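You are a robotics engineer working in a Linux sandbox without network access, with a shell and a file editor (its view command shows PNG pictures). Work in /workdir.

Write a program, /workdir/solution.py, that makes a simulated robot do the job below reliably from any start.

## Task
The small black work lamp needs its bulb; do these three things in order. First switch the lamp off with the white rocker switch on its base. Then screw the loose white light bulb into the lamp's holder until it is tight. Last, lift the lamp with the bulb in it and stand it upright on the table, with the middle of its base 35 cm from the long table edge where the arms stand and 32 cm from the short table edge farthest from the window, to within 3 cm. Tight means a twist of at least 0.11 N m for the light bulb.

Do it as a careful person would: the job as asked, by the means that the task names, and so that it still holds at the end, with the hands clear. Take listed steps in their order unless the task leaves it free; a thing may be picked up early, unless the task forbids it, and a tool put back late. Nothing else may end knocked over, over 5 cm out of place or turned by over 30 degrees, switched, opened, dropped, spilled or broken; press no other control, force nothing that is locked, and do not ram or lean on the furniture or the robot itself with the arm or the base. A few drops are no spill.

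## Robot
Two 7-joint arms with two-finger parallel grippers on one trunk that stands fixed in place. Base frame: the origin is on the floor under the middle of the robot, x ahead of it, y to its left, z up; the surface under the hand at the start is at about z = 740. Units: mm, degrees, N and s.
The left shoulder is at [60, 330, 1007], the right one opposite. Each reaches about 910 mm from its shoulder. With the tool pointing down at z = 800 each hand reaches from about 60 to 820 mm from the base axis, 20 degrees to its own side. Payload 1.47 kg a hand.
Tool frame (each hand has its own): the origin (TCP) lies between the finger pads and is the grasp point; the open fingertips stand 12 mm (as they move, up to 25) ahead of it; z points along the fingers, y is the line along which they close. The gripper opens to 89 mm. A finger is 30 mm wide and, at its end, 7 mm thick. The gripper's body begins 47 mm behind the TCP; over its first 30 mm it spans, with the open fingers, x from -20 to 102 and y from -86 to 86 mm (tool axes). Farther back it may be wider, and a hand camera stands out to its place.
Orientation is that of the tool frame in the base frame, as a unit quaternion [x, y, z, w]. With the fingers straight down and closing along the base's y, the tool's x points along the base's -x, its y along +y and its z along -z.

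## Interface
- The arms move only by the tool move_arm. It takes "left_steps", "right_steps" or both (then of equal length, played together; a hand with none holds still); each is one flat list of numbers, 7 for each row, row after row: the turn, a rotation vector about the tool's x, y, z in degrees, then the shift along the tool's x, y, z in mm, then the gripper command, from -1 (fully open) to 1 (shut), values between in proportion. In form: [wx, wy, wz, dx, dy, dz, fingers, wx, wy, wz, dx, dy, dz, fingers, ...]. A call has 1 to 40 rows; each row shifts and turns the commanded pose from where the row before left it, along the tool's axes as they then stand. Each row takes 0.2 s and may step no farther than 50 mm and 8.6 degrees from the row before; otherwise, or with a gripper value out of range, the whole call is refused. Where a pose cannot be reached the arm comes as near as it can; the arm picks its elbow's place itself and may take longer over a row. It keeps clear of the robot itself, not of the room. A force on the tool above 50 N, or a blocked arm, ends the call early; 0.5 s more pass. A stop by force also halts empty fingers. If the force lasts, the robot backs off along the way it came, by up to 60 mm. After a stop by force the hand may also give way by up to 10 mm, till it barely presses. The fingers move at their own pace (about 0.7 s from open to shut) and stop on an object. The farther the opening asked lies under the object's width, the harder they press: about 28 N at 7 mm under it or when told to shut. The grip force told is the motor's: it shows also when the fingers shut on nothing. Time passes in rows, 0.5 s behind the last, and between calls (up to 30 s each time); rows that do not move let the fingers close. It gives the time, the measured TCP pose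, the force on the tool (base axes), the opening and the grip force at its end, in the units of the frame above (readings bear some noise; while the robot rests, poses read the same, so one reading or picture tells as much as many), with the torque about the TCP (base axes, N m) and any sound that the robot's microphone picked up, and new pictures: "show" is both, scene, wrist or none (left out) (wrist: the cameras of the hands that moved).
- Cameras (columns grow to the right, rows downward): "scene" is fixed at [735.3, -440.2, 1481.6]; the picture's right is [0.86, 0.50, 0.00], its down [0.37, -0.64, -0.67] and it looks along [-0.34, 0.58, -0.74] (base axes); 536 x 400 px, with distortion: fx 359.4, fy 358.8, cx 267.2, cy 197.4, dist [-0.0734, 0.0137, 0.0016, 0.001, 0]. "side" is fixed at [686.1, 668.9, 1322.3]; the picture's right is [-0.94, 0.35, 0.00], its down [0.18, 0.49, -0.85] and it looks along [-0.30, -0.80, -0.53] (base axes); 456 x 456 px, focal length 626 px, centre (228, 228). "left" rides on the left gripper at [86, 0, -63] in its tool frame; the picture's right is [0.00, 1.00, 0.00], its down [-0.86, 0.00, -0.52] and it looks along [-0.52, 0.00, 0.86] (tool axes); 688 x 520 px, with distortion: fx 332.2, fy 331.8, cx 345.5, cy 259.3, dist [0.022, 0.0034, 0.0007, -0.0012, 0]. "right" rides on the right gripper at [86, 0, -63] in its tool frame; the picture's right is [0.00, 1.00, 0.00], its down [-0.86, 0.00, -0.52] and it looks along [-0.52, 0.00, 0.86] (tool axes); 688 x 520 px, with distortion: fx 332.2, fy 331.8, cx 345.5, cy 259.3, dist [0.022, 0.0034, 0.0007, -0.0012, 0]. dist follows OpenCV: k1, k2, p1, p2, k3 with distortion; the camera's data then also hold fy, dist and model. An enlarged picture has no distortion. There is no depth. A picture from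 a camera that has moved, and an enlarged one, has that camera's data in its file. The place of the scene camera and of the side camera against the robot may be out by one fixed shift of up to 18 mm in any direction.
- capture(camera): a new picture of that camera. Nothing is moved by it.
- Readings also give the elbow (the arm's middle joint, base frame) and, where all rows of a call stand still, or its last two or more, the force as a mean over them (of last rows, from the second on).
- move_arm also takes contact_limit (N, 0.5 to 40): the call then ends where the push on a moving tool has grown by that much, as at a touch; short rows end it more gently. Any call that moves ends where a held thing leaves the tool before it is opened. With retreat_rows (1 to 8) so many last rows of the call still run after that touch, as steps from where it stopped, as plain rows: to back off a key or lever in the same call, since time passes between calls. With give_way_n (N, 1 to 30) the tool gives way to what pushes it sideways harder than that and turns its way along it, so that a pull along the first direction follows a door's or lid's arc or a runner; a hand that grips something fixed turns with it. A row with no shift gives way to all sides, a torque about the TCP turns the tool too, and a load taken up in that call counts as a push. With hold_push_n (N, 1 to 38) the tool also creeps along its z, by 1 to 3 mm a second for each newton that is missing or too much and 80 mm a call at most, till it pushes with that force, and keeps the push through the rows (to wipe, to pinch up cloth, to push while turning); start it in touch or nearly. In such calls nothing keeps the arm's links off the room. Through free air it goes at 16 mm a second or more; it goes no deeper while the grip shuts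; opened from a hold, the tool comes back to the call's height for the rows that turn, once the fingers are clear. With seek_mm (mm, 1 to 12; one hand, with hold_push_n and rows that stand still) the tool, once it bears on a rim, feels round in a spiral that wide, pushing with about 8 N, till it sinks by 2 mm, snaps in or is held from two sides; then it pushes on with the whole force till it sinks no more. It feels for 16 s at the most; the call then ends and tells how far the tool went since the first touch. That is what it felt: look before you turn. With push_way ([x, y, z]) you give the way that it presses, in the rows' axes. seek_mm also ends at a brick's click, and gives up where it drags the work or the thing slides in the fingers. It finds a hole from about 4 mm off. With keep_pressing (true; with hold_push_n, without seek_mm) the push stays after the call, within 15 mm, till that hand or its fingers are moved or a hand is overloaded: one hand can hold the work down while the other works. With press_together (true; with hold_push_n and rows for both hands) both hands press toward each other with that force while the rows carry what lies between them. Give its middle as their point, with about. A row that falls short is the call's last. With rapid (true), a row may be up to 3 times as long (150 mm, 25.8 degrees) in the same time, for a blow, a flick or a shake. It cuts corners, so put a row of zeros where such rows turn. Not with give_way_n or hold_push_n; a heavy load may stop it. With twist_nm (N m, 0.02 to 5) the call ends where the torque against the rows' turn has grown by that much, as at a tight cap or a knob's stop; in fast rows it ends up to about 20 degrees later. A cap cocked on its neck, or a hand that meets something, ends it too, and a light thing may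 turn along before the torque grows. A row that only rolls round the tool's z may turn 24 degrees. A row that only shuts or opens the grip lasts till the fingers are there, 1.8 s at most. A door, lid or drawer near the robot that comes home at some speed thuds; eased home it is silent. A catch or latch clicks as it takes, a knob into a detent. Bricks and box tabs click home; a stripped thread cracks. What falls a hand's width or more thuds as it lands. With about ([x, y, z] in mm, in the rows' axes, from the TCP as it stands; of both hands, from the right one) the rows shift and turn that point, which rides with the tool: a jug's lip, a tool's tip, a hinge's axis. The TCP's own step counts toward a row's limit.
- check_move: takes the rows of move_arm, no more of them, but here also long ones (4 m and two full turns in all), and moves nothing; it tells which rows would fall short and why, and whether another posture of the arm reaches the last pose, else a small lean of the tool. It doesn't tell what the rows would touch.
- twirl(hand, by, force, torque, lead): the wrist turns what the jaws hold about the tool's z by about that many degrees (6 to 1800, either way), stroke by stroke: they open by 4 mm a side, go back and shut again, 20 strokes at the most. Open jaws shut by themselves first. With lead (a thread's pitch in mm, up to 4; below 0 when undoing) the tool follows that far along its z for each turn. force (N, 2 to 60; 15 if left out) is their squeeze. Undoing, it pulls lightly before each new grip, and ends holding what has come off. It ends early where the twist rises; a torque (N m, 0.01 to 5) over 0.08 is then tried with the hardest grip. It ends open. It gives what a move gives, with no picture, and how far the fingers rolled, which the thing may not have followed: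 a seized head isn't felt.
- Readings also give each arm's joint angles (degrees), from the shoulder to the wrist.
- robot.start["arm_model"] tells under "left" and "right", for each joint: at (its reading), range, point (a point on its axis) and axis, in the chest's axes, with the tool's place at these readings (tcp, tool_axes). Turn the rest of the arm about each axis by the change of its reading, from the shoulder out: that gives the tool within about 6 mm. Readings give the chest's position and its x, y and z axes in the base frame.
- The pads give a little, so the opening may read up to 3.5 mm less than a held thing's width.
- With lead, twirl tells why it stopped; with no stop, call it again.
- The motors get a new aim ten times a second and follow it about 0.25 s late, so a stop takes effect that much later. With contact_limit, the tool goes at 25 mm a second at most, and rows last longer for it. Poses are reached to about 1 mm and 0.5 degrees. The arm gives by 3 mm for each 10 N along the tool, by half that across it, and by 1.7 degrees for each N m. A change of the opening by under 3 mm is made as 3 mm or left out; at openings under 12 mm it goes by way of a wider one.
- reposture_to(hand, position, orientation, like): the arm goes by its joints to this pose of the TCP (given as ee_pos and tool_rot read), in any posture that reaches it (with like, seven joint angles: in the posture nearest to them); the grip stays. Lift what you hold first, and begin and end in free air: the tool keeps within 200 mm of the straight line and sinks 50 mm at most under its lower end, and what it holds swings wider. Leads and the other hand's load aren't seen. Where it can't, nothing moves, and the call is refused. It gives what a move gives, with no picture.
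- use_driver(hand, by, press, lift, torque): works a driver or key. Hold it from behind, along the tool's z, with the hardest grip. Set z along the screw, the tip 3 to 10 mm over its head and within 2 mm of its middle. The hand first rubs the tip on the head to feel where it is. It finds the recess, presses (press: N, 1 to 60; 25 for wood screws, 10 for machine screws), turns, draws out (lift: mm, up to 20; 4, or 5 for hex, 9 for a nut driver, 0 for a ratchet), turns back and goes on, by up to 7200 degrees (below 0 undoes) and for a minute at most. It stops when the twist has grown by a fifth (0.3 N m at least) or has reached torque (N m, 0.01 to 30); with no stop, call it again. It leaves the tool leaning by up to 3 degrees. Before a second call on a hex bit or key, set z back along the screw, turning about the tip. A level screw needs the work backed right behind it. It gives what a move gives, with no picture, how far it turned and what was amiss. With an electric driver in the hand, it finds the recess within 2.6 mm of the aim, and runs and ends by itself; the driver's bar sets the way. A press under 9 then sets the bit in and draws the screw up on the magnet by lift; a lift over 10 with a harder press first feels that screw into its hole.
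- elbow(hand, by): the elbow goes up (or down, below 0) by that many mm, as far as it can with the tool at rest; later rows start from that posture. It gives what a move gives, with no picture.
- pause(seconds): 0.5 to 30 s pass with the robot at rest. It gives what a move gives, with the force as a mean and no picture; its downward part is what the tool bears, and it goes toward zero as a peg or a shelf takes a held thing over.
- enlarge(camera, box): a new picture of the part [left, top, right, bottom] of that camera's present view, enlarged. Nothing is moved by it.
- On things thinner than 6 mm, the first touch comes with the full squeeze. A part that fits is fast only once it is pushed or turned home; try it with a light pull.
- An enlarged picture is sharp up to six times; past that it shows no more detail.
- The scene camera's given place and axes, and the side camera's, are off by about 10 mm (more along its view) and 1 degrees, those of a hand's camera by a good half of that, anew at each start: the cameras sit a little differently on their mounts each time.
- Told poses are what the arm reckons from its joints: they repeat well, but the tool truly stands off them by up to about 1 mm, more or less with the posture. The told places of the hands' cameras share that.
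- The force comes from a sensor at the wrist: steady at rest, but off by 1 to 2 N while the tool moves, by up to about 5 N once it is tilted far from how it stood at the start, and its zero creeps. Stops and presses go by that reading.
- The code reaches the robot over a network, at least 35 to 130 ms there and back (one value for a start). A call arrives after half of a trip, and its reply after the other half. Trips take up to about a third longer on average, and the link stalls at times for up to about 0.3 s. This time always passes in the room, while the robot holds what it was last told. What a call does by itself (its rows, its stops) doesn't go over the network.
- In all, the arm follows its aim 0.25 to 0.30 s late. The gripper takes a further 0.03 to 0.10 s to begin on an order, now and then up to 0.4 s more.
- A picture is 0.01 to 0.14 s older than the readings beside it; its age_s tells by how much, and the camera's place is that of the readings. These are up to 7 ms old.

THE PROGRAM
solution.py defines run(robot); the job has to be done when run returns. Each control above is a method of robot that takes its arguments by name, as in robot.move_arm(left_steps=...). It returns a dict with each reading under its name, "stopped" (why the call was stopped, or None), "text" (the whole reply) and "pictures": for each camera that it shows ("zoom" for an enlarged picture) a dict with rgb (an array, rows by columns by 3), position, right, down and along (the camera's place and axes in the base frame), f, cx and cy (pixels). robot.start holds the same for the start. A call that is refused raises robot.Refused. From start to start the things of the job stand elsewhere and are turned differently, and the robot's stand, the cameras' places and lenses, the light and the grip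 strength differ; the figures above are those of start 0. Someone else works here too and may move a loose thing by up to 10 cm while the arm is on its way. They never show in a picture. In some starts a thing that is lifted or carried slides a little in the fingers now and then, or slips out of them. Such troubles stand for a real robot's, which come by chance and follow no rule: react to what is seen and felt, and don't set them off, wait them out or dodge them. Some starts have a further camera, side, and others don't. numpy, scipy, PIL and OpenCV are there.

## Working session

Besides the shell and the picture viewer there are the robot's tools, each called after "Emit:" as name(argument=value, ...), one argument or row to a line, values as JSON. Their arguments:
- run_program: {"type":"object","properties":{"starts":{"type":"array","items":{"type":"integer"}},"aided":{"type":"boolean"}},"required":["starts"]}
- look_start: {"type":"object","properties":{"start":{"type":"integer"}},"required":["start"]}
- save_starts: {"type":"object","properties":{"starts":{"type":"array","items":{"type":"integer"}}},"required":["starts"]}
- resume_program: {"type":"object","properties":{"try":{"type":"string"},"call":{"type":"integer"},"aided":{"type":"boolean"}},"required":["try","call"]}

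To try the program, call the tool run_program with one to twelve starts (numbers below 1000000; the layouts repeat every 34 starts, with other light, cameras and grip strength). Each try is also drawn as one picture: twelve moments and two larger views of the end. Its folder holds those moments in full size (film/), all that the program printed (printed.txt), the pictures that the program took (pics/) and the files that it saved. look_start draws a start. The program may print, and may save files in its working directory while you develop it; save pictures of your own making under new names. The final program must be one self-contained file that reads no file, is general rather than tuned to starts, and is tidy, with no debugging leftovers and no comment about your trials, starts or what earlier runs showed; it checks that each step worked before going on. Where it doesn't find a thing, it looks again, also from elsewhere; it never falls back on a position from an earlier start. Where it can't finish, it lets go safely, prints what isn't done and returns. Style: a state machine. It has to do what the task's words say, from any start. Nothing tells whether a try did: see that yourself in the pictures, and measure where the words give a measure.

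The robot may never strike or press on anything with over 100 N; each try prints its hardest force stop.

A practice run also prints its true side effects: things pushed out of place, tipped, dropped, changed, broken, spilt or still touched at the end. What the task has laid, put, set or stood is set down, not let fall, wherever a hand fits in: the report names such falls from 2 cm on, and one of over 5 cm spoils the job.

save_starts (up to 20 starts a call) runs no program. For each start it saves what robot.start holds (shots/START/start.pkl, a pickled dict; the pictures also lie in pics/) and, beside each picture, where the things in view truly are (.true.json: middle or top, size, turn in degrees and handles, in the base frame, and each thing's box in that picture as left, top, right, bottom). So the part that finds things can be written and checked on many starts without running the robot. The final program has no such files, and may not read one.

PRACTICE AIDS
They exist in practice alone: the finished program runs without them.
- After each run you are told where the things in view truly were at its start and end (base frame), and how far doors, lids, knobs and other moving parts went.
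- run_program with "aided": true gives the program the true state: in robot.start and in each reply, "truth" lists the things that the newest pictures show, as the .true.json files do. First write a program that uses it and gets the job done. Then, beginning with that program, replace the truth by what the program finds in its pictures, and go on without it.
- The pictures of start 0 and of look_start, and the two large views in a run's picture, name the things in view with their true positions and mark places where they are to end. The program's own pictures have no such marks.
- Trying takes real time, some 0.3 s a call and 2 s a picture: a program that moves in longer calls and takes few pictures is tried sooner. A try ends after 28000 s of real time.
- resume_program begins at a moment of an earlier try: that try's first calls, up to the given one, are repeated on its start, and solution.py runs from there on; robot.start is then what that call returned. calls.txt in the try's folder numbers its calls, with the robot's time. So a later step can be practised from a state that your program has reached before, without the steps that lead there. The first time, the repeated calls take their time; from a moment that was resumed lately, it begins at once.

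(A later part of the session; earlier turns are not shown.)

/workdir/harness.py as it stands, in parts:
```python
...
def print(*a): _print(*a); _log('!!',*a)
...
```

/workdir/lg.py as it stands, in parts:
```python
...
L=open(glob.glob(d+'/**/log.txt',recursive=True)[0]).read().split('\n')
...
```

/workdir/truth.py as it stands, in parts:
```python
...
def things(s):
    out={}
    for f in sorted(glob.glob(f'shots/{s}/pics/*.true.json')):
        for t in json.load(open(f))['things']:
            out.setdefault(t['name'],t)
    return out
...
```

```bash
cd /workdir && cat src/g_arm.py src/h_plan.py harness.py
```

```text
# ---------------------------------------------------------------- the arms

OPEN, AJAR, SHUT = 89.0, 72.0, 0.0
CAMERA_PLACE = np.array([86.0, 0.0, -63.0])
CAMERA_AXES = unit(np.array([[0.0, 1.0, 0.0], [-0.855, 0.0, -0.518], [-0.518, 0.0, 0.855]]))
CAMERA_DIP = 58.8


def fingertip_reach(width):
    return np.interp(width, [35, 54, 71, 89], [24.5, 22.0, 18.5, 12.0])


def gripper_points(width):
    """Points all over the gripper, its camera and the wrist, in the tool frame."""
    tip, pad = fingertip_reach(width), width / 2
    boxes = [(-15, 15, pad, pad + 6.5, tip - 40, tip, 10), (-8, 8, pad + 6, pad + 13, tip - 50, tip - 8, 10),
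             (-14, 14, pad + 6, pad + 27, -46, -20, 14), (-14, 14, 30, 50 + 0.41 * width, -68, -33, 14),
             (-25, 25, 0, 50, -80, -46, 13), (-35, 35, 0, 50, -150, -80, 25), (-55, -32, 0, 15, -118, -78, 20),
             (70, 108, 0, 15, -100, -62, 13), (37, 80, 0, 13, -125, -90, 22), (-35, 35, 0, 35, -290, -150, 35)]
    half = np.concatenate([list(itertools.product(*(np.linspace(a, b, int(np.ceil((b - a) / box[6])) + 1)
                                                    for a, b in zip(box[0:6:2], box[1:6:2])))) for box in boxes])
    return np.unique(np.r_[half, half * [1, -1, 1]], axis=0)


class Arm:
    """One arm: its readings, its motions, and a model of its joints that tells where a motion will take them."""

    def __init__(self, robot, readings, side):
        self.robot, self.readings, self.side = robot, readings, side
        self.opening, self.heard = OPEN, ""
        self.mount = np.zeros(6)
        model = readings["arm_model"][side]
        chest = Pose(np.array(readings["chest position"]), np.array(readings["chest axes"]).T)
        self.rest, self.limits = np.radians(model["at"]), np.radians(model["range"]).T
        self.pivots, self.hinges = chest.place(np.array(model["point"])), unit(np.array(model["axis"]) @ chest.axes.T)
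        self.rest_pose = Pose(chest.place(np.array(model["tcp"])), self.pose.axes)
        self.shoulder = self.pivots[0]

    def read(self, name):
        return np.array(self.readings[f"{self.side}_{name}"], float)

    @property
    def pose(self):
        return Pose(self.read("ee_pos"), Rotation.from_quat(self.read("tool_rot")).as_matrix())

    @property
    def joints(self):
        return np.radians(self.read("joint angles"))

    def forward(self, joints):
        """The tool's pose, and a point and the axis of each joint."""
        rotation, shift = np.eye(3), np.zeros(3)
        pivots, hinges = np.empty((7, 3)), np.empty((7, 3))
        for k in range(7):
            pivots[k], hinges[k] = rotation @ self.pivots[k] + shift, rotation @ self.hinges[k]
            rotation = rotation @ turn(self.hinges[k] * (joints[k] - self.rest[k]))
            shift = pivots[k] - rotation @ self.pivots[k]
        return Pose(rotation @ self.rest_pose.origin + shift, rotation @ self.rest_pose.axes), pivots, hinges

    def solve(self, joints, goal, swivel=None):
        """The least change of `joints` that reaches the nearby pose `goal`; `swivel` draws the third joint that way."""
        for _ in range(2 if swivel is None else 4):
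            pose, pivots, hinges = self.forward(joints)
            jacobian = np.vstack([np.cross(hinges, pose.origin - pivots).T / 300, hinges.T])
            error = np.r_[(goal.origin - pose.origin) / 300, turn_vector(goal.axes @ pose.axes.T)]
            drift = np.zeros(7)
            if swivel is not None:
                drift[2] = np.clip(np.radians(swivel) - joints[2], -0.15, 0.15)
            step = np.linalg.solve(jacobian @ jacobian.T + 1e-4 * np.eye(6), error - jacobian @ drift)
            joints = joints + drift + jacobian.T @ step
        return joints

    def follow(self, joints, poses):
        """The postures that the arm goes through along `poses`, or None where it can't do so with ease."""
        postures = []
        for pose in poses:
            before, joints = joints, self.solve(joints, pose)
            room = np.minimum(joints - self.limits[0], self.limits[1] - joints)
            room_before = np.minimum(before - self.limits[0], self.limits[1] - before)
            cramped = (room < np.radians(4)) & (room < room_before)
            if cramped.any() or np.abs(joints - before).max() > np.radians(22) or joints[3] < np.radians(40):
                return None
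            postures.append(joints)
        return postures

    def postures(self, goal):
        """Elbow-up postures that reach `goal`."""
        for swivel in (0, -30, 30):
            joints = self.rest
            for pose in path([self.rest_pose, goal], 40, 12) + [goal]:
                joints = self.solve(joints, pose, swivel)
            joints = self.solve(joints, goal)
            joints[::2] = np.radians(wrap(np.degrees(joints[::2])))
            if max(self.forward(joints)[0].gap(goal)) < 1:
                yield joints

    def call(self, control, **arguments):
        try:
            reply = getattr(self.robot, control)(**arguments)
        except self.robot.Refused as refusal:
            raise Trouble(f"{control} was refused ({refusal})") from refusal
        self.readings.update({name: value for name, value in reply.items() if name.startswith(("left_", "right_"))})
        self.heard = str(reply.get("heard"))
        return reply

    def rows(self, poses, step=40.0, angle=8.0):
        poses = [self.pose] + path([self.pose, *poses], step, angle)
        fingers = 1 - 2 * self.opening / OPEN
        return [[*np.degrees(turn_vector(a.axes.T @ b.axes)), *a.local(b.origin), fingers] for a, b in zip(poses, poses[1:])]

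    def move(self, poses, step=40.0, angle=8.0, **stops):
        """Goes through `poses` in straight lines; gives the reason if the motion was stopped."""
        rows = self.rows(poses, step, angle)
        for k in range(0, len(rows), 40):
            steps = {f"{self.side}_steps": np.ravel(rows[k:k + 40]).tolist()}
            stopped = self.call("move_arm", **steps, **stops)["stopped"]
            if stopped:
                return stopped
        return None

    def go(self, poses, step=40.0, angle=8.0):
        """A motion through free air, which has to arrive."""
        stopped = self.move(poses, step, angle)
        distance, angle = self.pose.gap(poses[-1])
        if stopped or distance > 12 or angle > 5:
            raise Trouble(f"the {self.side} hand did not get there ({stopped or 'out of reach'})")

    def settle(self, goal):
        for _ in range(2):
            distance, angle = self.pose.gap(goal)
            if distance > 1.0 or angle > 0.8:
                self.go([goal], 10, 4)

    def grip(self, opening):
        self.opening = opening
        self.move([self.pose])
        return float(self.read("width"))

    def reposture(self, pose, joints):
        self.call("reposture_to", hand=self.side, position=pose.origin.tolist(), like=np.degrees(joints).tolist(),
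                  orientation=Rotation.from_matrix(pose.axes).as_quat().tolist())
        if self.pose.gap(pose)[0] > 12:
            raise Trouble(f"the {self.side} arm did not change its posture")

    def wrench(self):
        """The force and the torque on the tool at rest."""
        self.call("pause", seconds=0.5)
        return self.read("force"), self.read("ft_torque")

    def view(self, points=None):
        """A picture of the hand's camera: all of it, or enlarged round `points`."""
        if points is None:
            return View(self.call("capture", camera=self.side)["pictures"][self.side], self.mount)
        picture = self.readings["pictures"][self.side]
        local = (self.pose.local(points) - CAMERA_PLACE) @ CAMERA_AXES.T - self.mount[:3]
        uv = picture["f"] * local[:, :2] / np.maximum(local[:, 2:], 1.0) + [picture["cx"], picture["cy"]]
        size = np.array(picture["rgb"].shape[1::-1])
        extent = size * min(1.0, np.max((np.ptp(uv, axis=0) + 50) / size))
        corner = np.clip((uv.min(0) + uv.max(0) - extent) / 2, 0, size - extent)
        box = np.r_[corner, corner + extent].astype(int).tolist()
        return View(self.call("enlarge", camera=self.side, box=box)["pictures"]["zoom"], self.mount)


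# ---------------------------------------------------------------- planning

Option = namedtuple("Option", "arm poses detail", defaults=[None])


class Planner:
    """Picks among ways of doing a step and brings a hand there, clear of the room and of the things in `things`."""

    def __init__(self, arms):
        self.arms = arms
        self.room = Room([arm.shoulder for arm in arms])
        self.things = {}
        self.load = np.zeros((0, 3))
        self.working = set(arms)

    def gaps(self, poses, points):
        """For each pose, how near these points of the tool come to the room, to the things and to the table."""
        placed = np.array([pose.place(points) for pose in poses])
        near = [thing.distance(placed).min(1) for thing in self.things.values()] + [np.full(len(poses), 150.0)]
        return self.room.distance(placed).min(1), np.min(near, axis=0), placed[..., 2].min(1) - TABLE_Z

    def clear(self, poses, points, margins):
        return all(gap.min() >= margin for gap, margin in zip(self.gaps(poses, points), margins))

    def fits(self, option, points, margins):
        """Whether there is space for an option; beyond its second pose the things count no more, as they are moved."""
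        return (self.clear(path(option.poses[:1] + option.poses[:2], 20, 15), points, margins)
                and self.clear(path(option.poses[:1] + option.poses, 20, 15), points, (margins[0], 0, margins[2])))

    def arm_clear(self, arm, postures, margin=8):
        forearms = np.array([np.linspace(*arm.forward(joints)[1][3:5], 4)[1:] for joints in postures[::2]])
        gaps = [self.room.distance(forearms), forearms[..., 2] - TABLE_Z, *(t.distance(forearms) for t in self.things.values())]
        return np.min(gaps) > 55 + margin

    def passage(self, arm, joints, poses, points):
        """The postures along a way through free air, or None if it is not clear or not in reach."""
        steps = path(poses, 20, 8)
        ends = self.gaps([poses[0], poses[-1]], points)
        margins = [min(wanted, gap.min() - 2) for wanted, gap in zip((25, 20, 20), ends)]
        postures = self.clear(steps, points, margins) and arm.follow(joints, steps)
        return postures if postures and self.arm_clear(arm, postures) else None

    @staticmethod
    def raised(pose):
        return pose.shifted(max(TABLE_Z + 250 - pose.origin[2], 0) * UP)

    @staticmethod
    def drawn_in(arm, pose):
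        out = (pose.origin - arm.shoulder) * [1, 1, 0]
        return Pose(on_table(arm.shoulder + 420 * unit(out), 310), pose.axes)

    def ways_out(self, arm, pose):
        """Ways from `pose` to the free air in front of the shoulder."""
        back = pose.shifted(-70 * pose.axes[:, 2])
        inward = self.drawn_in(arm, pose)
        return [[self.raised(pose), inward], [back, self.raised(back), inward], [inward]]

    def can_work(self, option, joints):
        postures = option.arm.follow(joints, path(option.poses[:1] + option.poses, 20, 8))
        return bool(postures) and self.arm_clear(option.arm, postures)

    def direct_way(self, option, points):
        arm, goal = option.arm, option.poses[0]
        start = arm.pose
        for way in ([goal], [self.raised(start), self.raised(goal), goal]):
            postures = self.passage(arm, arm.joints, [start, *way], points)
            if postures and self.can_work(option, postures[-1]):
                return way
        return None

    def fresh_way(self, option, points):
        """A posture in free air and the way on from it, planned backward from the work."""
        arm, goal = option.arm, option.poses[0]
        for joints in arm.postures(goal):
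            if self.can_work(option, joints):
                for way in self.ways_out(arm, goal):
                    postures = self.passage(arm, joints, [goal, *way], points)
                    if postures:
                        return postures[-1], way[::-1] + [goal]
        return None

    def withdraw(self, arm, points, step=40.0):
        ways = self.ways_out(arm, arm.pose)
        stopped = arm.move(next((w for w in ways if self.passage(arm, arm.joints, [arm.pose, *w], points)), ways[1]), step)
        if stopped:
            raise Trouble(f"the {arm.side} hand could not withdraw ({stopped})")

    def park(self, arm):
        if arm in self.working:
            self.withdraw(arm, gripper_points(arm.opening))
            swing = np.sign(arm.shoulder[1]) * 15 - azimuth(arm.pose.origin - arm.shoulder)
            arm.move([arm.pose.turned(share * swing, arm.shoulder) for share in (0.25, 0.5, 0.75, 1)])
            self.working.remove(arm)

    def approach(self, options, opening, margins=(10, 4, 6), alone=True, step=40.0):
        """Brings a hand to the first pose of the first option that it can carry out, and gives that option."""
        gripper = gripper_points(opening)
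        points = np.r_[gripper, self.load]
        clear = (option for option in options if self.fits(option, gripper, margins))
        first = list(itertools.islice(clear, 8))
        direct = ((o, None, self.direct_way(o, points)) for o in first)
        fresh = ((o, *(self.fresh_way(o, points) or (None, None))) for o in itertools.chain(first, clear))
        for option, joints, way in itertools.chain(direct, fresh):
            if way:
                arm = option.arm
                for other in self.arms:
                    if alone and other is not arm:
                        self.park(other)
                self.working.add(arm)
                if joints is not None:
                    self.withdraw(arm, points, step)
                    arm.reposture(way.pop(0), joints)
                if not len(self.load):
                    arm.opening = opening
                arm.go(way, step)
                return option
        raise Trouble("no clear way was found")


# ======== development harness (not part of the final program)
import pickle as _pk, time as _time, traceback as _tb
_LOG=open('log.txt','w'); _PICS=[]; _FITS=[]; _T={}; _L={}; _S={}
def _f(x,n=1):
    return '['+' '.join(f'{v:.{n}f}' for v in np.ravel(x))+']'
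def _log(*a): _LOG.write(" ".join(map(str,a))+"\n"); _LOG.flush()
class _Proxy:
    def __init__(s,r): s._r=r; s.start=r.start; s.Refused=r.Refused; s.n=0; s._truth(r.start)
    def _truth(s,r):
        t=r.get('truth')
        if isinstance(t,dict): t=t.get('things',t)
        for x in t or []:
            old=_L.get(x['name']); _T[x['name']]=x; _L.setdefault(x['name'],x)
            if x['name'] in('work lamp','light bulb') and (old is None or np.linalg.norm(np.subtract(old['centre'],x['centre']))>1.5 or old['tilt']!=x['tilt'] or abs(old['yaw']-x['yaw'])>3): _L[x['name']]=x; _log('  TRUTH',x['name'],x['centre'],'yaw',x['yaw'],'tilt',x['tilt'])
            if x['name']=='lamp switch' and (old is None or old['now']!=x['now']): _L[x['name']]=x; _log('  TRUTH switch',x['now'])
            if x['name'] not in('work lamp','light bulb','lamp cord','lamp switch') and old and 'centre' in x and np.linalg.norm(np.subtract(old['centre'],x['centre']))>3 and x['name']!='memory stick': _L[x['name']]=x; _log('  TRUTH other',x['name'],old['centre'],x['centre'])
    def __getattr__(s,name):
        def f(**kw):
            s.n+=1
            try: r=getattr(s._r,name)(**kw)
            except s._r.Refused as e: _log('  REFUSED',name,str(e)[:300]); raise
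            h='left' if 'left_steps' in kw or kw.get('hand')=='left' or kw.get('camera')=='left' else 'right' if name!='pause' else _S.get('h','right')
            _S['h']=h
            if name not in('capture','enlarge'):
                n=len(kw.get(h+'_steps',[]))//7
                _log(f" c{s.n} {name[:5]} {h[0]} n{n}",*(f'{k[:5]}={v:.2f}' for k,v in kw.items() if k in('contact_limit','twist_nm')),f"t{r['clock']:.0f}",_f(r[h+'_ee_pos']),'F'+_f(r[h+'_force']),'T'+_f(r[h+'_ft_torque'],3),f"w{r[h+'_width']}",'q'+_f(r[h+'_joint angles'],0),('STOP '+r['stopped'][:110]) if r['stopped'] else '',*[f'{k}={v}' for k,v in r.items() if 'sound' in k or 'hear' in k])
            s._truth(r)
            for c,p in r.get('pictures',{}).items():
                q={k:v for k,v in p.items() if k!='rgb'}; q['png']=cv2.imencode('.jpg',p['rgb'][...,::-1],[cv2.IMWRITE_JPEG_QUALITY,97])[1]
                _PICS.append(dict(q,cam=c,src=h,call=s.n,truth=dict(_T),state=_S.get('state'),mounts=[a.mount.copy() for a in _S['job'].arms]))
            return r
        return f
def _hook(cls,name,after):
    g=getattr(cls,name)
    def f(self,*a,**k):
        r=g(self,*a,**k); after(self,r,*a); return r
    f.__name__=name; setattr(cls,name,f)
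def _state(name):
    g=getattr(Job,name)
    def f(self):
        _S['state']=name; _log('==',name,'cpu%.0f'%_time.process_time()); return g(self)
    f.__name__=name; setattr(Job,name,f)
for _n in [n for n in vars(Job) if n in _STATES]: _state(_n)
def _fitlog(s,r,*a):
    _log('  fit','LAMP' if s.shape is LAMP else 'BULB',_f(s.pose.origin),'ax'+_f(np.degrees(s.pose.axes[:2,2])),'sup%.2f/%d'%(s.support,s.count),'pic',len(_PICS)-1)
    t=_T.get('work lamp' if s.shape is LAMP else 'light bulb'); _FITS.append(dict(shape='L' if s.shape is LAMP else 'B',state=_S.get('state'),rel=tuple(s.relative),pose=tuple(s.pose),truth=t,pic=len(_PICS)-1,sup=s.support,cam=s.view.camera()))
    _PICS[-1].setdefault('fits',[]).append((s.trace(s.pose)[1],s.edges))
_hook(Fit,'__init__',_fitlog)
_hook(Job,'observe',lambda s,r,arm,name,*a:_log('  obs',name,_f(s.things[name].pose.origin),'mount',_f(arm.mount[:3])))
_hook(Planner,'approach',lambda s,r,*a:_log('  option',r.arm.side,'lean%.0f side%.0f cam%.0f'%(np.degrees(np.arccos(np.clip(-r.poses[0].axes[2,2],-1,1))),azimuth(-r.poses[0].axes[:,2])%360,azimuth(r.poses[0].axes[:,0])%360),r.detail and _f(r.detail,0),'gaps',_f(np.min(s.gaps(r.poses,gripper_points(r.arm.opening)),axis=1),0),'cpu%.0f'%_time.process_time()))
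_hook(Job,'see_assembled',lambda s,r,*a:_log('  height %.1f'%r[1]))
_rr=read_rocker
def read_rocker(fits):
    r=_rr(fits); _log('  rocker',r and _f(r,2)); return r
_print=print
def print(*a): _print(*a); _log('!!',*a)
def run(robot):
    job=Job(_Proxy(robot)); _S['job']=job
    try: job.run()
    except Exception: _log(_tb.format_exc()); print(_tb.format_exc()[-400:])
    finally:
        _pk.dump(_FITS,open('fits.pkl','wb')); _pk.dump(_PICS,open('pics.pkl','wb'))
        if getattr(job.planner.room,'heights',None) is not None: np.save('heights.npy',job.planner.room.heights)
```

```bash
cd /workdir && cat pl.py p2.py lg.py vf.py truth.py smoke.py; ls runs | tail -5
```

```text
# offline planning feasibility
import S,sys,time,glob; from S import *; from truth import things,start
H=np.load('runs/018_start21/heights.npy'); T0=np.array([630,-120])
class Rb:
    class Refused(Exception): pass
def setup(s,lamp=None,yaw=None,bulb=None):
    r=Rb(); r.start=start(s); t=things(s); j=Job(r); T=np.array(t['table corner']['top'],float)
    room=j.planner.room; room.heights=ndimage.shift(H,(T[:2]-T0)/6,order=0,mode='nearest')
    j.goal=T+[0,40,0]
    j.things['lamp']=Thing(LAMP,Pose(on_table(t['work lamp']['centre'] if lamp is None else T[:2]+lamp),UPRIGHT))
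    j.things['bulb']=Thing(BULB,Pose(on_table(t['light bulb']['centre'] if bulb is None else T[:2]+bulb,CAP_DEPTH),UPRIGHT))
    room.field=room.CELL*ndimage.distance_transform_edt(room.cells[...,2]>room.heights[...,None]-room.CELL)
    j.yaw=(t['work lamp']['yaw']-90 if yaw is None else yaw)
    ex=(j.yaw-68)%360; j.unwound_yaw=j.yaw+(90-ex if ex<290 else 450-ex)
    return j
def first(j,options,opening,margins=(10,4,6)):
    g=gripper_points(opening); t=time.time(); n=0
    for k,o in enumerate(options):
        if j.planner.fits(o,g,margins):
            n+=1
            if j.planner.fresh_way(o,g): return o,f"{o.arm.side[0]} {n}/{k} room{j.planner.gaps(o.poses,g)[0].min():.0f} {time.time()-t:.0f}s"
    return None,f'NONE({n}) {time.time()-t:.0f}s'
def lean(p): return 'L%.0f/%.0f/%.0f'%(np.degrees(np.arccos(-p.axes[2,2])),azimuth(-p.axes[:,2])%360,azimuth(p.axes[:,0])%360)
def test(j,name):
    out=[name]
    o,m=first(j,j.press_options(),SHUT,(10,2,6)); out+=['| press',m,o and lean(o.poses[0])]
    o,m=first(j,j.pick_options(),AJAR,(20,6,6)); out+=['| pick',m,o and o.detail]
    j.things['bulb']=Thing(BULB,Pose(j.lamp.pose.origin+160*UP,UPRIGHT))
    o,m=first(j,j.stroke_options(),AJAR); out+=['| str',m,o and '%d/%d/%d'%o.detail]
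    j.yaw-=15
    o,m=first(j,j.carry_options(),AJAR); out+=['| carry',m,o and '%s>%s w%.0f %s'%(lean(o.poses[1])[:-4],lean(o.poses[-1])[4:7],j.unwound_yaw-j.yaw,'' if np.linalg.norm(on_table(o.poses[-2].origin)-j.goal)<1 else 'INPLACE')]
    print(*out,flush=True)
if __name__=='__main__':
    for s in eval(sys.argv[1]): test(setup(s),f'{s:2d}')
from pl import *
for s in (13,15,27):
    j=setup(s); base=Pose(j.lamp.pose.origin,about_z(j.yaw)); R=[]
    tip=np.array([(x,y,fingertip_reach(SHUT)) for x in(-15,15) for y in(-6.5,6.5)]); backs=tip*[0.55,2,1]-8*UP
    body=gripper_points(SHUT); body=body[body[:,2]<5]
    spot,ahead,beside=base.place(on_rocker([(5.3,0),(6.3,0),(5.3,1)],ROCKER_OFF)); normal=np.cross(ahead-spot,beside-spot)
    for side,ln,roll in itertools.product(range(0,360,10),(0,10,20,30,40,50,60),range(-180,180,15)):
        axes=leaning(side,ln,roll); h=tip@axes.T@normal; w=np.exp(h.min()-h)
        p=Pose(spot-axes@(w@tip/w.sum()),axes)
        g=np.min(j.planner.gaps([p,p.shifted(15*UP),p.shifted(40*UP)],body),axis=1)
        R.append((side,ln,roll,*g,(backs@axes.T@normal).min()-h.min(),w.sum()))
    R=np.array(R); ok=(R[:,3]>=10)&(R[:,5]>=6)
    print(s,'yaw',j.yaw%360); np.set_printoptions(precision=1,suppress=True)
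    Q=R[ok]; print(Q[np.argsort(-Q[:,4])[:7]])
import sys,glob,re
d=sorted(glob.glob(f'runs/{sys.argv[1]}_start{sys.argv[2]}'))[0]
o=sys.argv[3] if len(sys.argv)>3 else ''
L=open(glob.glob(d+'/**/log.txt',recursive=True)[0]).read().split('\n')
if len(sys.argv)>4: L=eval('L['+sys.argv[4]+']')
for l in L:
    if 'c' not in o and l.startswith(' c') and not('STOP' in l and 's' in o): continue
    if 'q' not in o: l=re.sub(r' q\[[^\]]*\]','',l)
    if 't' not in o: l=re.sub(r' T\[\S+ \S+ ',' Tz[',l)
    print(l[:200])
# vf.py RUN START idx[,idx..] [cols] [width] -> v/a.png
import sys,glob,pickle,cv2,numpy as np
def load(run,start):
    d=sorted(glob.glob(f'runs/{run}_start{start}'))[0]
    P=pickle.load(open(glob.glob(d+'/**/pics.pkl',recursive=True)[0],'rb'))
    for p in P: p['rgb']=cv2.imdecode(p['png'],1)[...,::-1].copy()
    return P
def draw(p,fits=True):
    im=p['rgb'][...,::-1].copy()
    if fits:
        for uv,ed in p.get('fits',[]):
            for u in uv: cv2.circle(im,tuple(np.round(u).astype(int)),1,(0,0,255),-1)
            for u in ed: cv2.circle(im,tuple(np.round(u).astype(int)),1,(0,255,0),-1)
    return im
def sheet(ims,cols,w,out='v/a.png'):
    ims=[cv2.resize(i,(w,int(w*i.shape[0]/i.shape[1])),interpolation=cv2.INTER_AREA) for i in ims]
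    h=max(i.shape[0] for i in ims); ims=[np.pad(i,((0,h-i.shape[0]),(0,0),(0,0))) for i in ims]
    while len(ims)%cols: ims.append(np.zeros_like(ims[0]))
    cv2.imwrite(out,np.vstack([np.hstack(ims[k:k+cols]) for k in range(0,len(ims),cols)]))
if __name__=='__main__':
    P=load(sys.argv[1],sys.argv[2])
    idx=range(len(P)) if sys.argv[3]=='all' else [int(i) for i in sys.argv[3].split(',')]
    cols=int(sys.argv[4]) if len(sys.argv)>4 else 2; w=int(sys.argv[5]) if len(sys.argv)>5 else 600
    ims=[]
    for i in idx:
        im=draw(P[i],len(sys.argv)<7); cv2.putText(im,f"{i} {P[i]['state']} c{P[i]['call']}",(5,22),0,0.7,(0,255,255),2); ims.append(im)
    sheet(ims,cols,w)
import json,glob,pickle,numpy as np
def things(s):
    out={}
    for f in sorted(glob.glob(f'shots/{s}/pics/*.true.json')):
        for t in json.load(open(f))['things']:
            out.setdefault(t['name'],t)
    return out
def start(s): return pickle.load(open(f'shots/{s}/start.pkl','rb'))
if __name__=='__main__':
  for s in range(40):
    t=things(s); d=start(s)
    L=t['work lamp'];B=t['light bulb'];S=t.get('lamp switch');P=t.get('lamp plug');T=t.get('table corner')
    print(s,'L',L['centre'],L['size'],L['yaw'],'B',B['centre'],B['size'],B['tilt'],'S',S and (S['centre'],S['axis'],S['now']),'P',P and P['centre'],'T',T and (T['top'],T['yaw']),list(d['pictures']))
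  for s in range(40):
    d=start(s); t=things(s)
    print(s,d['left_ee_pos'],d['right_ee_pos'],d['chest position'],d['chest axes'][0],d['pictures']['scene']['position'],d['pictures']['scene']['along'],[k for k in t if 'lamp' not in k])
import pickle,solution
class R:
    start=pickle.load(open('shots/3/start.pkl','rb'))
    class Refused(Exception): pass
    def __getattr__(s,n):
        def f(**k): raise R.Refused('smoke')
        return f
solution.run(R())
017_start8
018_start13
018_start18
018_start21
018_start31
```

View /workdir/start0/pics/000_scene.png

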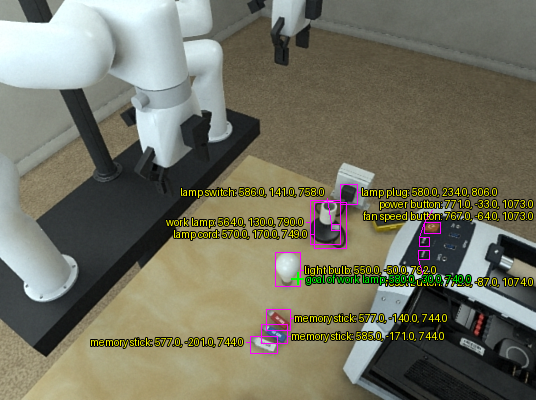

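```bash
cd /workdir && ls runs/018_start13 runs/018_start13/* | head -40; python lg.py 018 13 s; python - <<'P'
from truth import *
for s in range(34):
    t=things(s); T=np.array(t['table corner']['top'][:2]); L=t['work lamp'];B=t['light bulb']
    print(s,'T',T,'L',np.round(np.array(L['centre'][:2])-T),'switch az',round((L['yaw']-90)%360),'B',np.round(np.array(B['centre'][:2])-T))
P
```

```text
runs/018_start13/calls.txt
runs/018_start13/film.png
runs/018_start13/fits.pkl
runs/018_start13/heights.npy
runs/018_start13/log.txt
runs/018_start13/pics.pkl
runs/018_start13/printed.txt
runs/018_start13/solution.py

runs/018_start13:
calls.txt
film
film.png
fits.pkl
heights.npy
log.txt
pics
pics.pkl
printed.txt
solution.py

runs/018_start13/film:
00_0s.png
01_11s.png
02_26s.png
03_45s.png
04_65s.png
05_77s.png
06_92s.png
07_106s.png
08_122s.png
09_147s.png
10_170s.png
11_184s.png

runs/018_start13/pics:
000_left.json
000_left.png
000_right.json
000_right.png
  TRUTH switch 10.0
  TRUTH work lamp [702.0, -24.0, 790.0] yaw 71.0 tilt 0
  TRUTH light bulb [600.0, -100.0, 792.0] yaw -90.0 tilt 0
== survey cpu1
  option left lean15 side360 cam180 None gaps [188 150 320] cpu1
  option right lean15 side360 cam180 None gaps [206 150 320] cpu2
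  option left lean8 side180 cam180 None gaps [225 150 321] cpu3
  option right lean8 side180 cam180 None gaps [232 150 321] cpu3
  lamp [700. -32. 740.] 0.67901087
  bulb [ 604. -108.  740.] 0.932895
== find_switch cpu4
  option right lean9 side185 cam185 None gaps [104 62 160] cpu5
  fit LAMP [697.1 -29.8 752.9] ax[-0.2 0.3] sup0.93/202 pic 5
  obs lamp [704.2 -28.6 740.0] mount [0.0 -1.9 14.5]
  TRUTH other memory module [965.0, -96.0, 869.0] [979.0, -97.0, 869.0]
  option right lean19 side204 cam280 None gaps [41 41 142] cpu7
  TRUTH other memory module [979.0, -97.0, 869.0] [965.0, -96.0, 869.0]
  TRUTH other memory module [965.0, -96.0, 869.0] [979.0, -97.0, 869.0]
  TRUTH other memory module [979.0, -97.0, 869.0] [965.0, -96.0, 869.0]
  TRUTH other memory module [965.0, -96.0, 869.0] [979.0, -97.0, 869.0]
  fit LAMP [705.9 -23.6 740.6] ax[-0.4 -0.1] sup0.91/203 pic 7
  obs lamp [702.7 -25.6 740.0] mount [2.5 -2.9 13.5]
  TRUTH other memory module [979.0, -97.0, 869.0] [597.0, -735.0, 804.0]
  TRUTH other memory module [597.0, -735.0, 804.0] [965.0, -96.0, 869.0]
  option left lean9 side185 cam185 None gaps [107 64 160] cpu10
  fit LAMP [690.0 -27.5 748.2] ax[0.4 0.4] sup0.93/201 pic 9
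  obs lamp [702.6 -25.6 740.0] mount [-0.1 3.3 14.1]
  TRUTH other memory module [965.0, -96.0, 869.0] [979.0, -97.0, 869.0]
  option left lean19 side204 cam280 None gaps [52 41 142] cpu12
  TRUTH other memory module [979.0, -97.0, 869.0] [965.0, -96.0, 869.0]
  TRUTH other memory module [965.0, -96.0, 869.0] [979.0, -97.0, 869.0]
  TRUTH other memory module [979.0, -97.0, 869.0] [965.0, -96.0, 869.0]
  TRUTH other memory module [965.0, -96.0, 869.0] [979.0, -97.0, 869.0]
  fit LAMP [704.3 -23.2 739.5] ax[-0.3 0.2] sup0.91/202 pic 11
  obs lamp [702.5 -24.8 740.0] mount [0.9 2.8 13.2]
  rocker [340.00 -1.01]
  goal [626.83072944 -93.43089791 740.        ] unwind -184.5
== press_switch cpu17
!! press_switch: no clear way was found
== recover cpu18
== survey cpu18
  TRUTH other memory module [979.0, -97.0, 869.0] [597.0, -735.0, 804.0]
  option left lean15 side360 cam180 None gaps [223 150 320] cpu18
  option right lean15 side360 cam180 None gaps [223 150 320] cpu19
  option left lean8 side180 cam180 None gaps [228 150 321] cpu20
  option right lean8 side180 cam180 None gaps [284 150 321] cpu21
  lamp [696. -28. 740.] 0.71380633
  bulb [ 600. -100.  740.] 0.89693594
== find_switch cpu22
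  TRUTH other memory module [597.0, -735.0, 804.0] [965.0, -96.0, 869.0]
  option right lean9 side185 cam185 None gaps [118 61 160] cpu23
  fit LAMP [702.3 -24.8 740.1] ax[-0.0 0.1] sup0.91/203 pic 17
  obs lamp [702.3 -24.7 740.0] mount [2.8 -2.6 13.7]
  TRUTH other memory module [965.0, -96.0, 869.0] [979.0, -97.0, 869.0]
  option right lean9 side255 cam255 None gaps [23 64 160] cpu26
  TRUTH other memory module [979.0, -97.0, 869.0] [965.0, -96.0, 869.0]
  TRUTH other memory module [965.0, -96.0, 869.0] [979.0, -97.0, 869.0]
  TRUTH other memory module [979.0, -97.0, 869.0] [965.0, -96.0, 869.0]
  TRUTH other memory module [965.0, -96.0, 869.0] [979.0, -97.0, 869.0]
  fit LAMP [703.1 -24.7 739.9] ax[-0.2 -0.0] sup0.90/203 pic 19
  obs lamp [702.7 -24.5 740.0] mount [2.9 -2.4 13.8]
  TRUTH other memory module [979.0, -97.0, 869.0] [597.0, -735.0, 804.0]
  TRUTH other memory module [597.0, -735.0, 804.0] [965.0, -96.0, 869.0]
  option left lean9 side185 cam185 None gaps [111 64 160] cpu28
  fit LAMP [701.4 -24.2 740.2] ax[0.1 0.1] sup0.91/201 pic 21
  obs lamp [702.4 -24.3 740.0] mount [0.8 3.0 13.6]
  TRUTH other memory module [965.0, -96.0, 869.0] [979.0, -97.0, 869.0]
  option left lean19 side204 cam280 None gaps [52 42 142] cpu31
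  TRUTH other memory module [979.0, -97.0, 869.0] [965.0, -96.0, 869.0]
  TRUTH other memory module [965.0, -96.0, 869.0] [979.0, -97.0, 869.0]
  TRUTH other memory module [979.0, -97.0, 869.0] [965.0, -96.0, 869.0]
  TRUTH other memory module [965.0, -96.0, 869.0] [979.0, -97.0, 869.0]
  fit LAMP [703.0 -23.6 739.6] ax[-0.3 0.1] sup0.91/202 pic 23
  obs lamp [702.4 -24.1 740.0] mount [0.9 2.8 13.4]
  rocker [341.00 -1.01]
  goal [626.83072944 -93.43089791 740.        ] unwind -185.5
== press_switch cpu35
!! press_switch: no clear way was found
== recover cpu37
== survey cpu37
  TRUTH other memory module [979.0, -97.0, 869.0] [597.0, -735.0, 804.0]
  option left lean15 side360 cam180 None gaps [223 150 320] cpu37
  option right lean15 side360 cam180 None gaps [223 150 320] cpu38
  option left lean8 side180 cam180 None gaps [228 150 321] cpu39
  option right lean8 side180 cam180 None gaps [279 150 321] cpu41
  lamp [696. -28. 740.] 0.69806355
  bulb [ 600. -100.  740.] 0.92382747
== find_switch cpu42
  TRUTH other memory module [597.0, -735.0, 804.0] [965.0, -96.0, 869.0]
  option right lean9 side185 cam185 None gaps [117 61 160] cpu43
  fit LAMP [702.5 -24.0 739.9] ax[-0.0 0.0] sup0.93/203 pic 29
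  obs lamp [702.4 -24.0 740.0] mount [3.1 -2.4 13.8]
  option right lean19 side204 cam280 None gaps [52 42 142] cpu46
  TRUTH other memory module [965.0, -96.0, 869.0] [979.0, -97.0, 869.0]
  TRUTH other memory module [979.0, -97.0, 869.0] [965.0, -96.0, 869.0]
  TRUTH other memory module [965.0, -96.0, 869.0] [979.0, -97.0, 869.0]
  fit LAMP [702.0 -25.1 739.5] ax[-0.3 0.1] sup0.91/202 pic 31
  obs lamp [702.2 -24.7 740.0] mount [2.6 -2.4 13.8]
  TRUTH other memory module [979.0, -97.0, 869.0] [597.0, -735.0, 804.0]
  option left lean19 side134 cam210 None gaps [116 76 142] cpu49
  fit LAMP [701.8 -24.4 739.5] ax[-0.0 0.1] sup0.93/202 pic 33
  obs lamp [702.0 -24.5 740.0] mount [0.7 2.9 13.3]
  TRUTH other memory module [597.0, -735.0, 804.0] [965.0, -96.0, 869.0]
  option left lean19 side204 cam280 None gaps [54 41 142] cpu53
  TRUTH other memory module [965.0, -96.0, 869.0] [979.0, -97.0, 869.0]
  TRUTH other memory module [979.0, -97.0, 869.0] [965.0, -96.0, 869.0]
  TRUTH other memory module [965.0, -96.0, 869.0] [979.0, -97.0, 869.0]
  fit LAMP [702.9 -23.7 740.0] ax[-0.1 0.1] sup0.92/202 pic 35
  obs lamp [702.1 -24.3 740.0] mount [0.8 2.8 13.2]
  rocker [341.00 -1.00]
  goal [626.83072944 -93.43089791 740.        ] unwind -185.5
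== press_switch cpu57
!! press_switch: no clear way was found

0 T [580. -70.] L [-16. 200.] switch az 22 B [-30.  20.]
1 T [530. -70.] L [  8. 135.] switch az 157 B [-30.  20.]
2 T [630. -70.] L [ 41. 166.] switch az 21 B [-30.  20.]
3 T [630. -70.] L [-31. 159.] switch az 200 B [-30.  20.]
4 T [530. -20.] L [  5. 151.] switch az 195 B [-30.  20.]
5 T [530. -20.] L [-68. 155.] switch az 129 B [-30.  20.]
6 T [580. -70.] L [-31. 151.] switch az 224 B [-30.  20.]
7 T [530. -70.] L [ 69. 161.] switch az 187 B [-30.  20.]
8 T [ 630. -120.] L [-32. 212.] switch az 317 B [-30.  20.]
9 T [580. -70.] L [63. 96.] switch az 270 B [-30.  20.]
10 T [ 630. -120.] L [ 33. 127.] switch az 193 B [-30.  20.]
11 T [580. -20.] L [ 18. 124.] switch az 324 B [-30.  20.]
12 T [580. -70.] L [ 48. 100.] switch az 181 B [-30.  20.]
13 T [ 630. -120.] L [72. 96.] switch az 341 B [-30.  20.]
14 T [530. -20.] L [ 41. 127.] switch az 102 B [-30.  20.]
15 T [ 630. -120.] L [-35. 105.] switch az 259 B [-30.  20.]
16 T [ 580. -120.] L [ 17. 136.] switch az 327 B [-30.  20.]
17 T [580. -70.] L [-57. 159.] switch az 104 B [-30.  20.]
18 T [530. -20.] L [ 37. 184.] switch az 12 B [-30.  20.]
19 T [ 530. -120.] L [ 28. 145.] switch az 333 B [-30.  20.]
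20 T [530. -20.] L [-15. 119.] switch az 121 B [-30.  20.]
21 T [ 630. -120.] L [  0. 152.] switch az 345 B [-30.  20.]
22 T [ 580. -120.] L [ 58. 122.] switch az 111 B [-30.  20.]
23 T [ 580. -120.] L [ 68. 113.] switch az 329 B [-30.  20.]
24 T [630. -70.] L [-56. 167.] switch az 159 B [-30.  20.]
25 T [580. -70.] L [ 32. 118.] switch az 115 B [-30.  20.]
26 T [ 630. -120.] L [76. 76.] switch az 282 B [-30.  20.]
27 T [530. -70.] L [ 14. 201.] switch az 97 B [-30.  20.]
28 T [ 630. -120.] L [68. 33.] switch az 199 B [-30.  20.]
29 T [630. -20.] L [58. -6.] switch az 189 B [-30.  20.]
30 T [580. -70.] L [-11. 206.] switch az 100 B [-30.  20.]
31 T [630. -70.] L [ 68. 178.] switch az 9 B [-30.  20.]
32 T [580. -70.] L [66. 43.] switch az 133 B [-30.  20.]
33 T [630. -70.] L [-42. 172.] switch az 314 B [-30.  20.]
```

```bash
cd /workdir && python lg.py 018 18 ct | awk '/== move_lamp/{f=1} f' | grep -v "other memory" | cut -c1-220 | head -70; grep -h "STOP" runs/01[5678]*/log.txt | sed 's/.*STOP//' | sed 's/[0-9.]\+/N/g' | sort | uniq -c; cat runs/018_start18/printed.txt
```

```text
== move_lamp cpu39
 c143 move_ l n13 t269 [490.7 161.8 817.5] F[0.1 -0.2 -0.1] T[0.020 -0.010 0.050] w71.8 
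  option left lean65 side184 cam184 None gaps [19 5 6] cpu41
  fit LAMP [571.3 166.3 739.6] ax[-0.3 -0.4] sup0.84/152 pic 31
  fit BULB [570.2 165.1 892.8] ax[-0.4 -0.4] sup0.88/52 pic 31
  height 153.2
 c145 move_ l n6 t271 [569.8 167.2 817.9] F[0.5 -0.5 0.0] T[0.030 0.010 0.070] w71.8 
 c146 move_ l n1 t272 [570.9 166.8 818.2] F[0.0 -0.1 -0.1] T[0.010 -0.010 0.030] w71.8 
 c147 move_ l n1 t274 [570.7 165.8 818.2] F[-0.4 0.2 0.8] T[0.090 -0.110 0.120] w36.4 
 c148 move_ l n4 t275 [570.4 166.3 848.6] F[0.0 -0.5 -6.3] T[0.000 -0.030 0.060] w35.7 
  TRUTH work lamp [569.0, 167.0, 799.0] yaw 105.0 tilt 0
  TRUTH light bulb [569.0, 167.0, 876.0] yaw -78.0 tilt 0
 c149 pause l n0 t276 [570.6 166.2 850.2] F[0.2 -0.4 -6.1] T[-0.010 -0.010 0.050] w35.7 
  TRUTH light bulb [569.0, 167.0, 878.0] yaw -78.0 tilt 0
 c150 move_ l n24 conta=3.50 t282 [570.1 166.1 849.3] F[0.8 -0.4 -6.1] T[0.060 -0.070 -0.010] w35.7 
  TRUTH work lamp [569.0, 166.0, 800.0] yaw 168.0 tilt 1
  TRUTH light bulb [569.0, 165.0, 877.0] yaw -16.0 tilt 1
 c151 pause l n0 t283 [570.7 166.3 850.1] F[0.6 -0.5 -5.9] T[0.050 -0.070 -0.020] w35.7 
 c152 move_ l n21 conta=10.00 t285 [570.6 166.7 840.1] F[1.0 -0.1 -3.7] T[0.010 -0.090 0.010] w35.7 STOP stopped in row 9 (left hand): the force on the tool changed by as much as was asked; the comman
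  TRUTH work lamp [570.0, 166.0, 790.0] yaw 168.0 tilt 0
  TRUTH light bulb [570.0, 166.0, 868.0] yaw -15.0 tilt 0
 c153 pause l n0 t286 [570.7 166.7 840.1] F[0.5 -0.3 -4.3] T[0.030 -0.070 0.000] w35.7 
 c154 move_ l n1 t288 [570.7 166.7 840.1] F[0.0 -0.3 -0.4] T[0.080 -0.020 0.030] w72.4 
 c155 move_ l n6 t289 [538.4 93.3 839.6] F[0.2 -0.3 -0.3] T[0.060 -0.010 0.040] w72.4 
== inspect_lamp cpu42
 c156 move_ l n8 t293 [436.2 142.3 1050.5] F[0.3 -0.6 -0.2] T[0.060 0.000 0.060] w72.4 
 c157 repos l n0 t298 [466.8 225.5 1049.8] F[0.0 -0.3 0.1] T[0.040 -0.010 0.020] w72.4 
 c158 move_ l n5 t299 [528.8 208.5 914.2] F[0.0 -0.1 0.5] T[0.020 0.000 0.010] w88.9 
  option left lean9 side135 cam135 None gaps [56 36 160] cpu43
  fit LAMP [570.6 164.9 740.0] ax[-0.3 0.1] sup0.90/178 pic 33
  fit BULB [569.0 166.3 894.1] ax[-0.7 0.5] sup0.92/87 pic 33
  height 154.1
  rocker [77.00 0.35]
== move_lamp cpu44
 c161 move_ l n5 t305 [467.0 224.7 1050.3] F[0.0 -0.3 0.0] T[0.040 0.000 0.010] w88.9 
 c162 repos l n0 t310 [442.1 153.8 1049.8] F[0.2 -0.2 -0.4] T[0.040 -0.040 0.020] w88.9 
 c163 move_ l n8 t313 [500.3 127.3 818.4] F[0.3 -0.1 -0.3] T[0.030 -0.010 0.030] w72.1 
  option left lean65 side210 cam210 None gaps [47 5 6] cpu46
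  fit LAMP [569.8 165.6 739.4] ax[0.4 -0.4] sup0.88/152 pic 34
  fit BULB [569.8 164.0 891.9] ax[1.2 0.2] sup0.90/52 pic 34
  height 152.5
 c165 move_ l n6 t315 [571.4 166.7 818.0] F[0.2 -0.6 0.0] T[0.040 0.000 0.080] w72.1 
 c166 move_ l n1 t317 [571.3 166.2 818.1] F[0.4 -0.8 0.0] T[0.170 -0.060 0.030] w35.7 
 c167 move_ l n4 t318 [570.3 167.6 849.5] F[0.8 -0.7 -6.2] T[0.080 -0.090 0.050] w35.7 
  TRUTH work lamp [569.0, 167.0, 821.0] yaw 168.0 tilt 0
  TRUTH light bulb [569.0, 168.0, 899.0] yaw -15.0 tilt 0
 c168 pause l n0 t319 [570.4 167.2 849.3] F[0.7 -0.4 -6.2] T[0.070 -0.090 0.010] w35.7 
 c169 move_ l n35 conta=3.50 t327 [531.1 20.2 850.9] F[0.4 -0.1 -6.2] T[0.090 -0.030 -0.020] w35.7 
  TRUTH work lamp [531.0, 19.0, 823.0] yaw -152.0 tilt 0
  TRUTH light bulb [530.0, 19.0, 901.0] yaw 25.0 tilt 0
 c170 pause l n0 t328 [531.1 20.3 851.0] F[0.4 -0.2 -6.3] T[0.100 -0.030 -0.020] w35.7 
 c171 move_ l n21 conta=10.00 t333 [530.9 19.3 818.0] F[0.4 -0.5 -3.5] T[0.070 0.030 -0.040] w35.7 STOP stopped in row 21 (left hand): the force on the tool changed by as much as was asked; the comman
  TRUTH work lamp [530.0, 18.0, 790.0] yaw -152.0 tilt 0
  TRUTH light bulb [530.0, 18.0, 868.0] yaw 25.0 tilt 0
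 c172 pause l n0 t334 [530.4 19.2 818.2] F[0.8 0.1 -3.9] T[0.060 0.010 -0.030] w35.7 
 c173 move_ l n1 t335 [530.4 19.3 818.2] F[0.0 -0.4 -0.1] T[0.050 -0.010 0.030] w72.4 
 c174 move_ l n6 t337 [503.8 -56.4 818.4] F[0.2 0.0 -0.2] T[0.050 0.000 0.040] w72.4 
== inspect_lamp cpu47
 c175 move_ l n12 t339 [498.5 -67.1 825.0] F[0.1 -0.5 -0.5] T[0.100 -0.020 0.040] w72.4 
 c176 repos l n0 t342 [389.9 69.5 1050.2] F[0.1 -0.1 0.2] T[0.020 0.030 0.010] w72.4 
 c177 move_ l n6 t344 [472.4 3.7 914.2] F[-0.2 -0.1 0.1] T[0.020 -0.010 0.000] w88.9 
  option left lean9 side195 cam195 None gaps [177 36 160] cpu48
  fit LAMP [530.3 17.0 739.5] ax[-0.2 -0.1] sup0.87/179 pic 36
  fit BULB [528.6 16.6 893.5] ax[-0.3 -0.1] sup0.92/89 pic 36
  height 154.0
  rocker [118.00 0.28]
== finish cpu49
 c180 move_ l n6 t348 [388.9 69.6 1050.2] F[0.1 -0.1 0.2] T[0.030 0.030 0.010] w88.9 
 c181 move_ l n12 t351 [464.9 438.7 1051.1] F[0.2 0.0 0.1] T[0.020 0.020 0.010] w88.9 

      6  stopped in row N (left hand): the force on the tool changed by as much as was asked; the commanded pose now l
      3  stopped in row N (left hand): the force on the tool changed by as much as was asked; the commanded pose now l heard=click
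     34  stopped in row N (left hand): the force on the tool changed by as much as was asked; the commanded pose now li
    190  stopped in row N (left hand): the torque grew by the amount asked; the commanded pose is now the measured one
      8  stopped in row N (right hand): the force on the tool changed by as much as was asked; the commanded pose now 
      2  stopped in row N (right hand): the torque grew by the amount asked; the commanded pose is now the measured one
```

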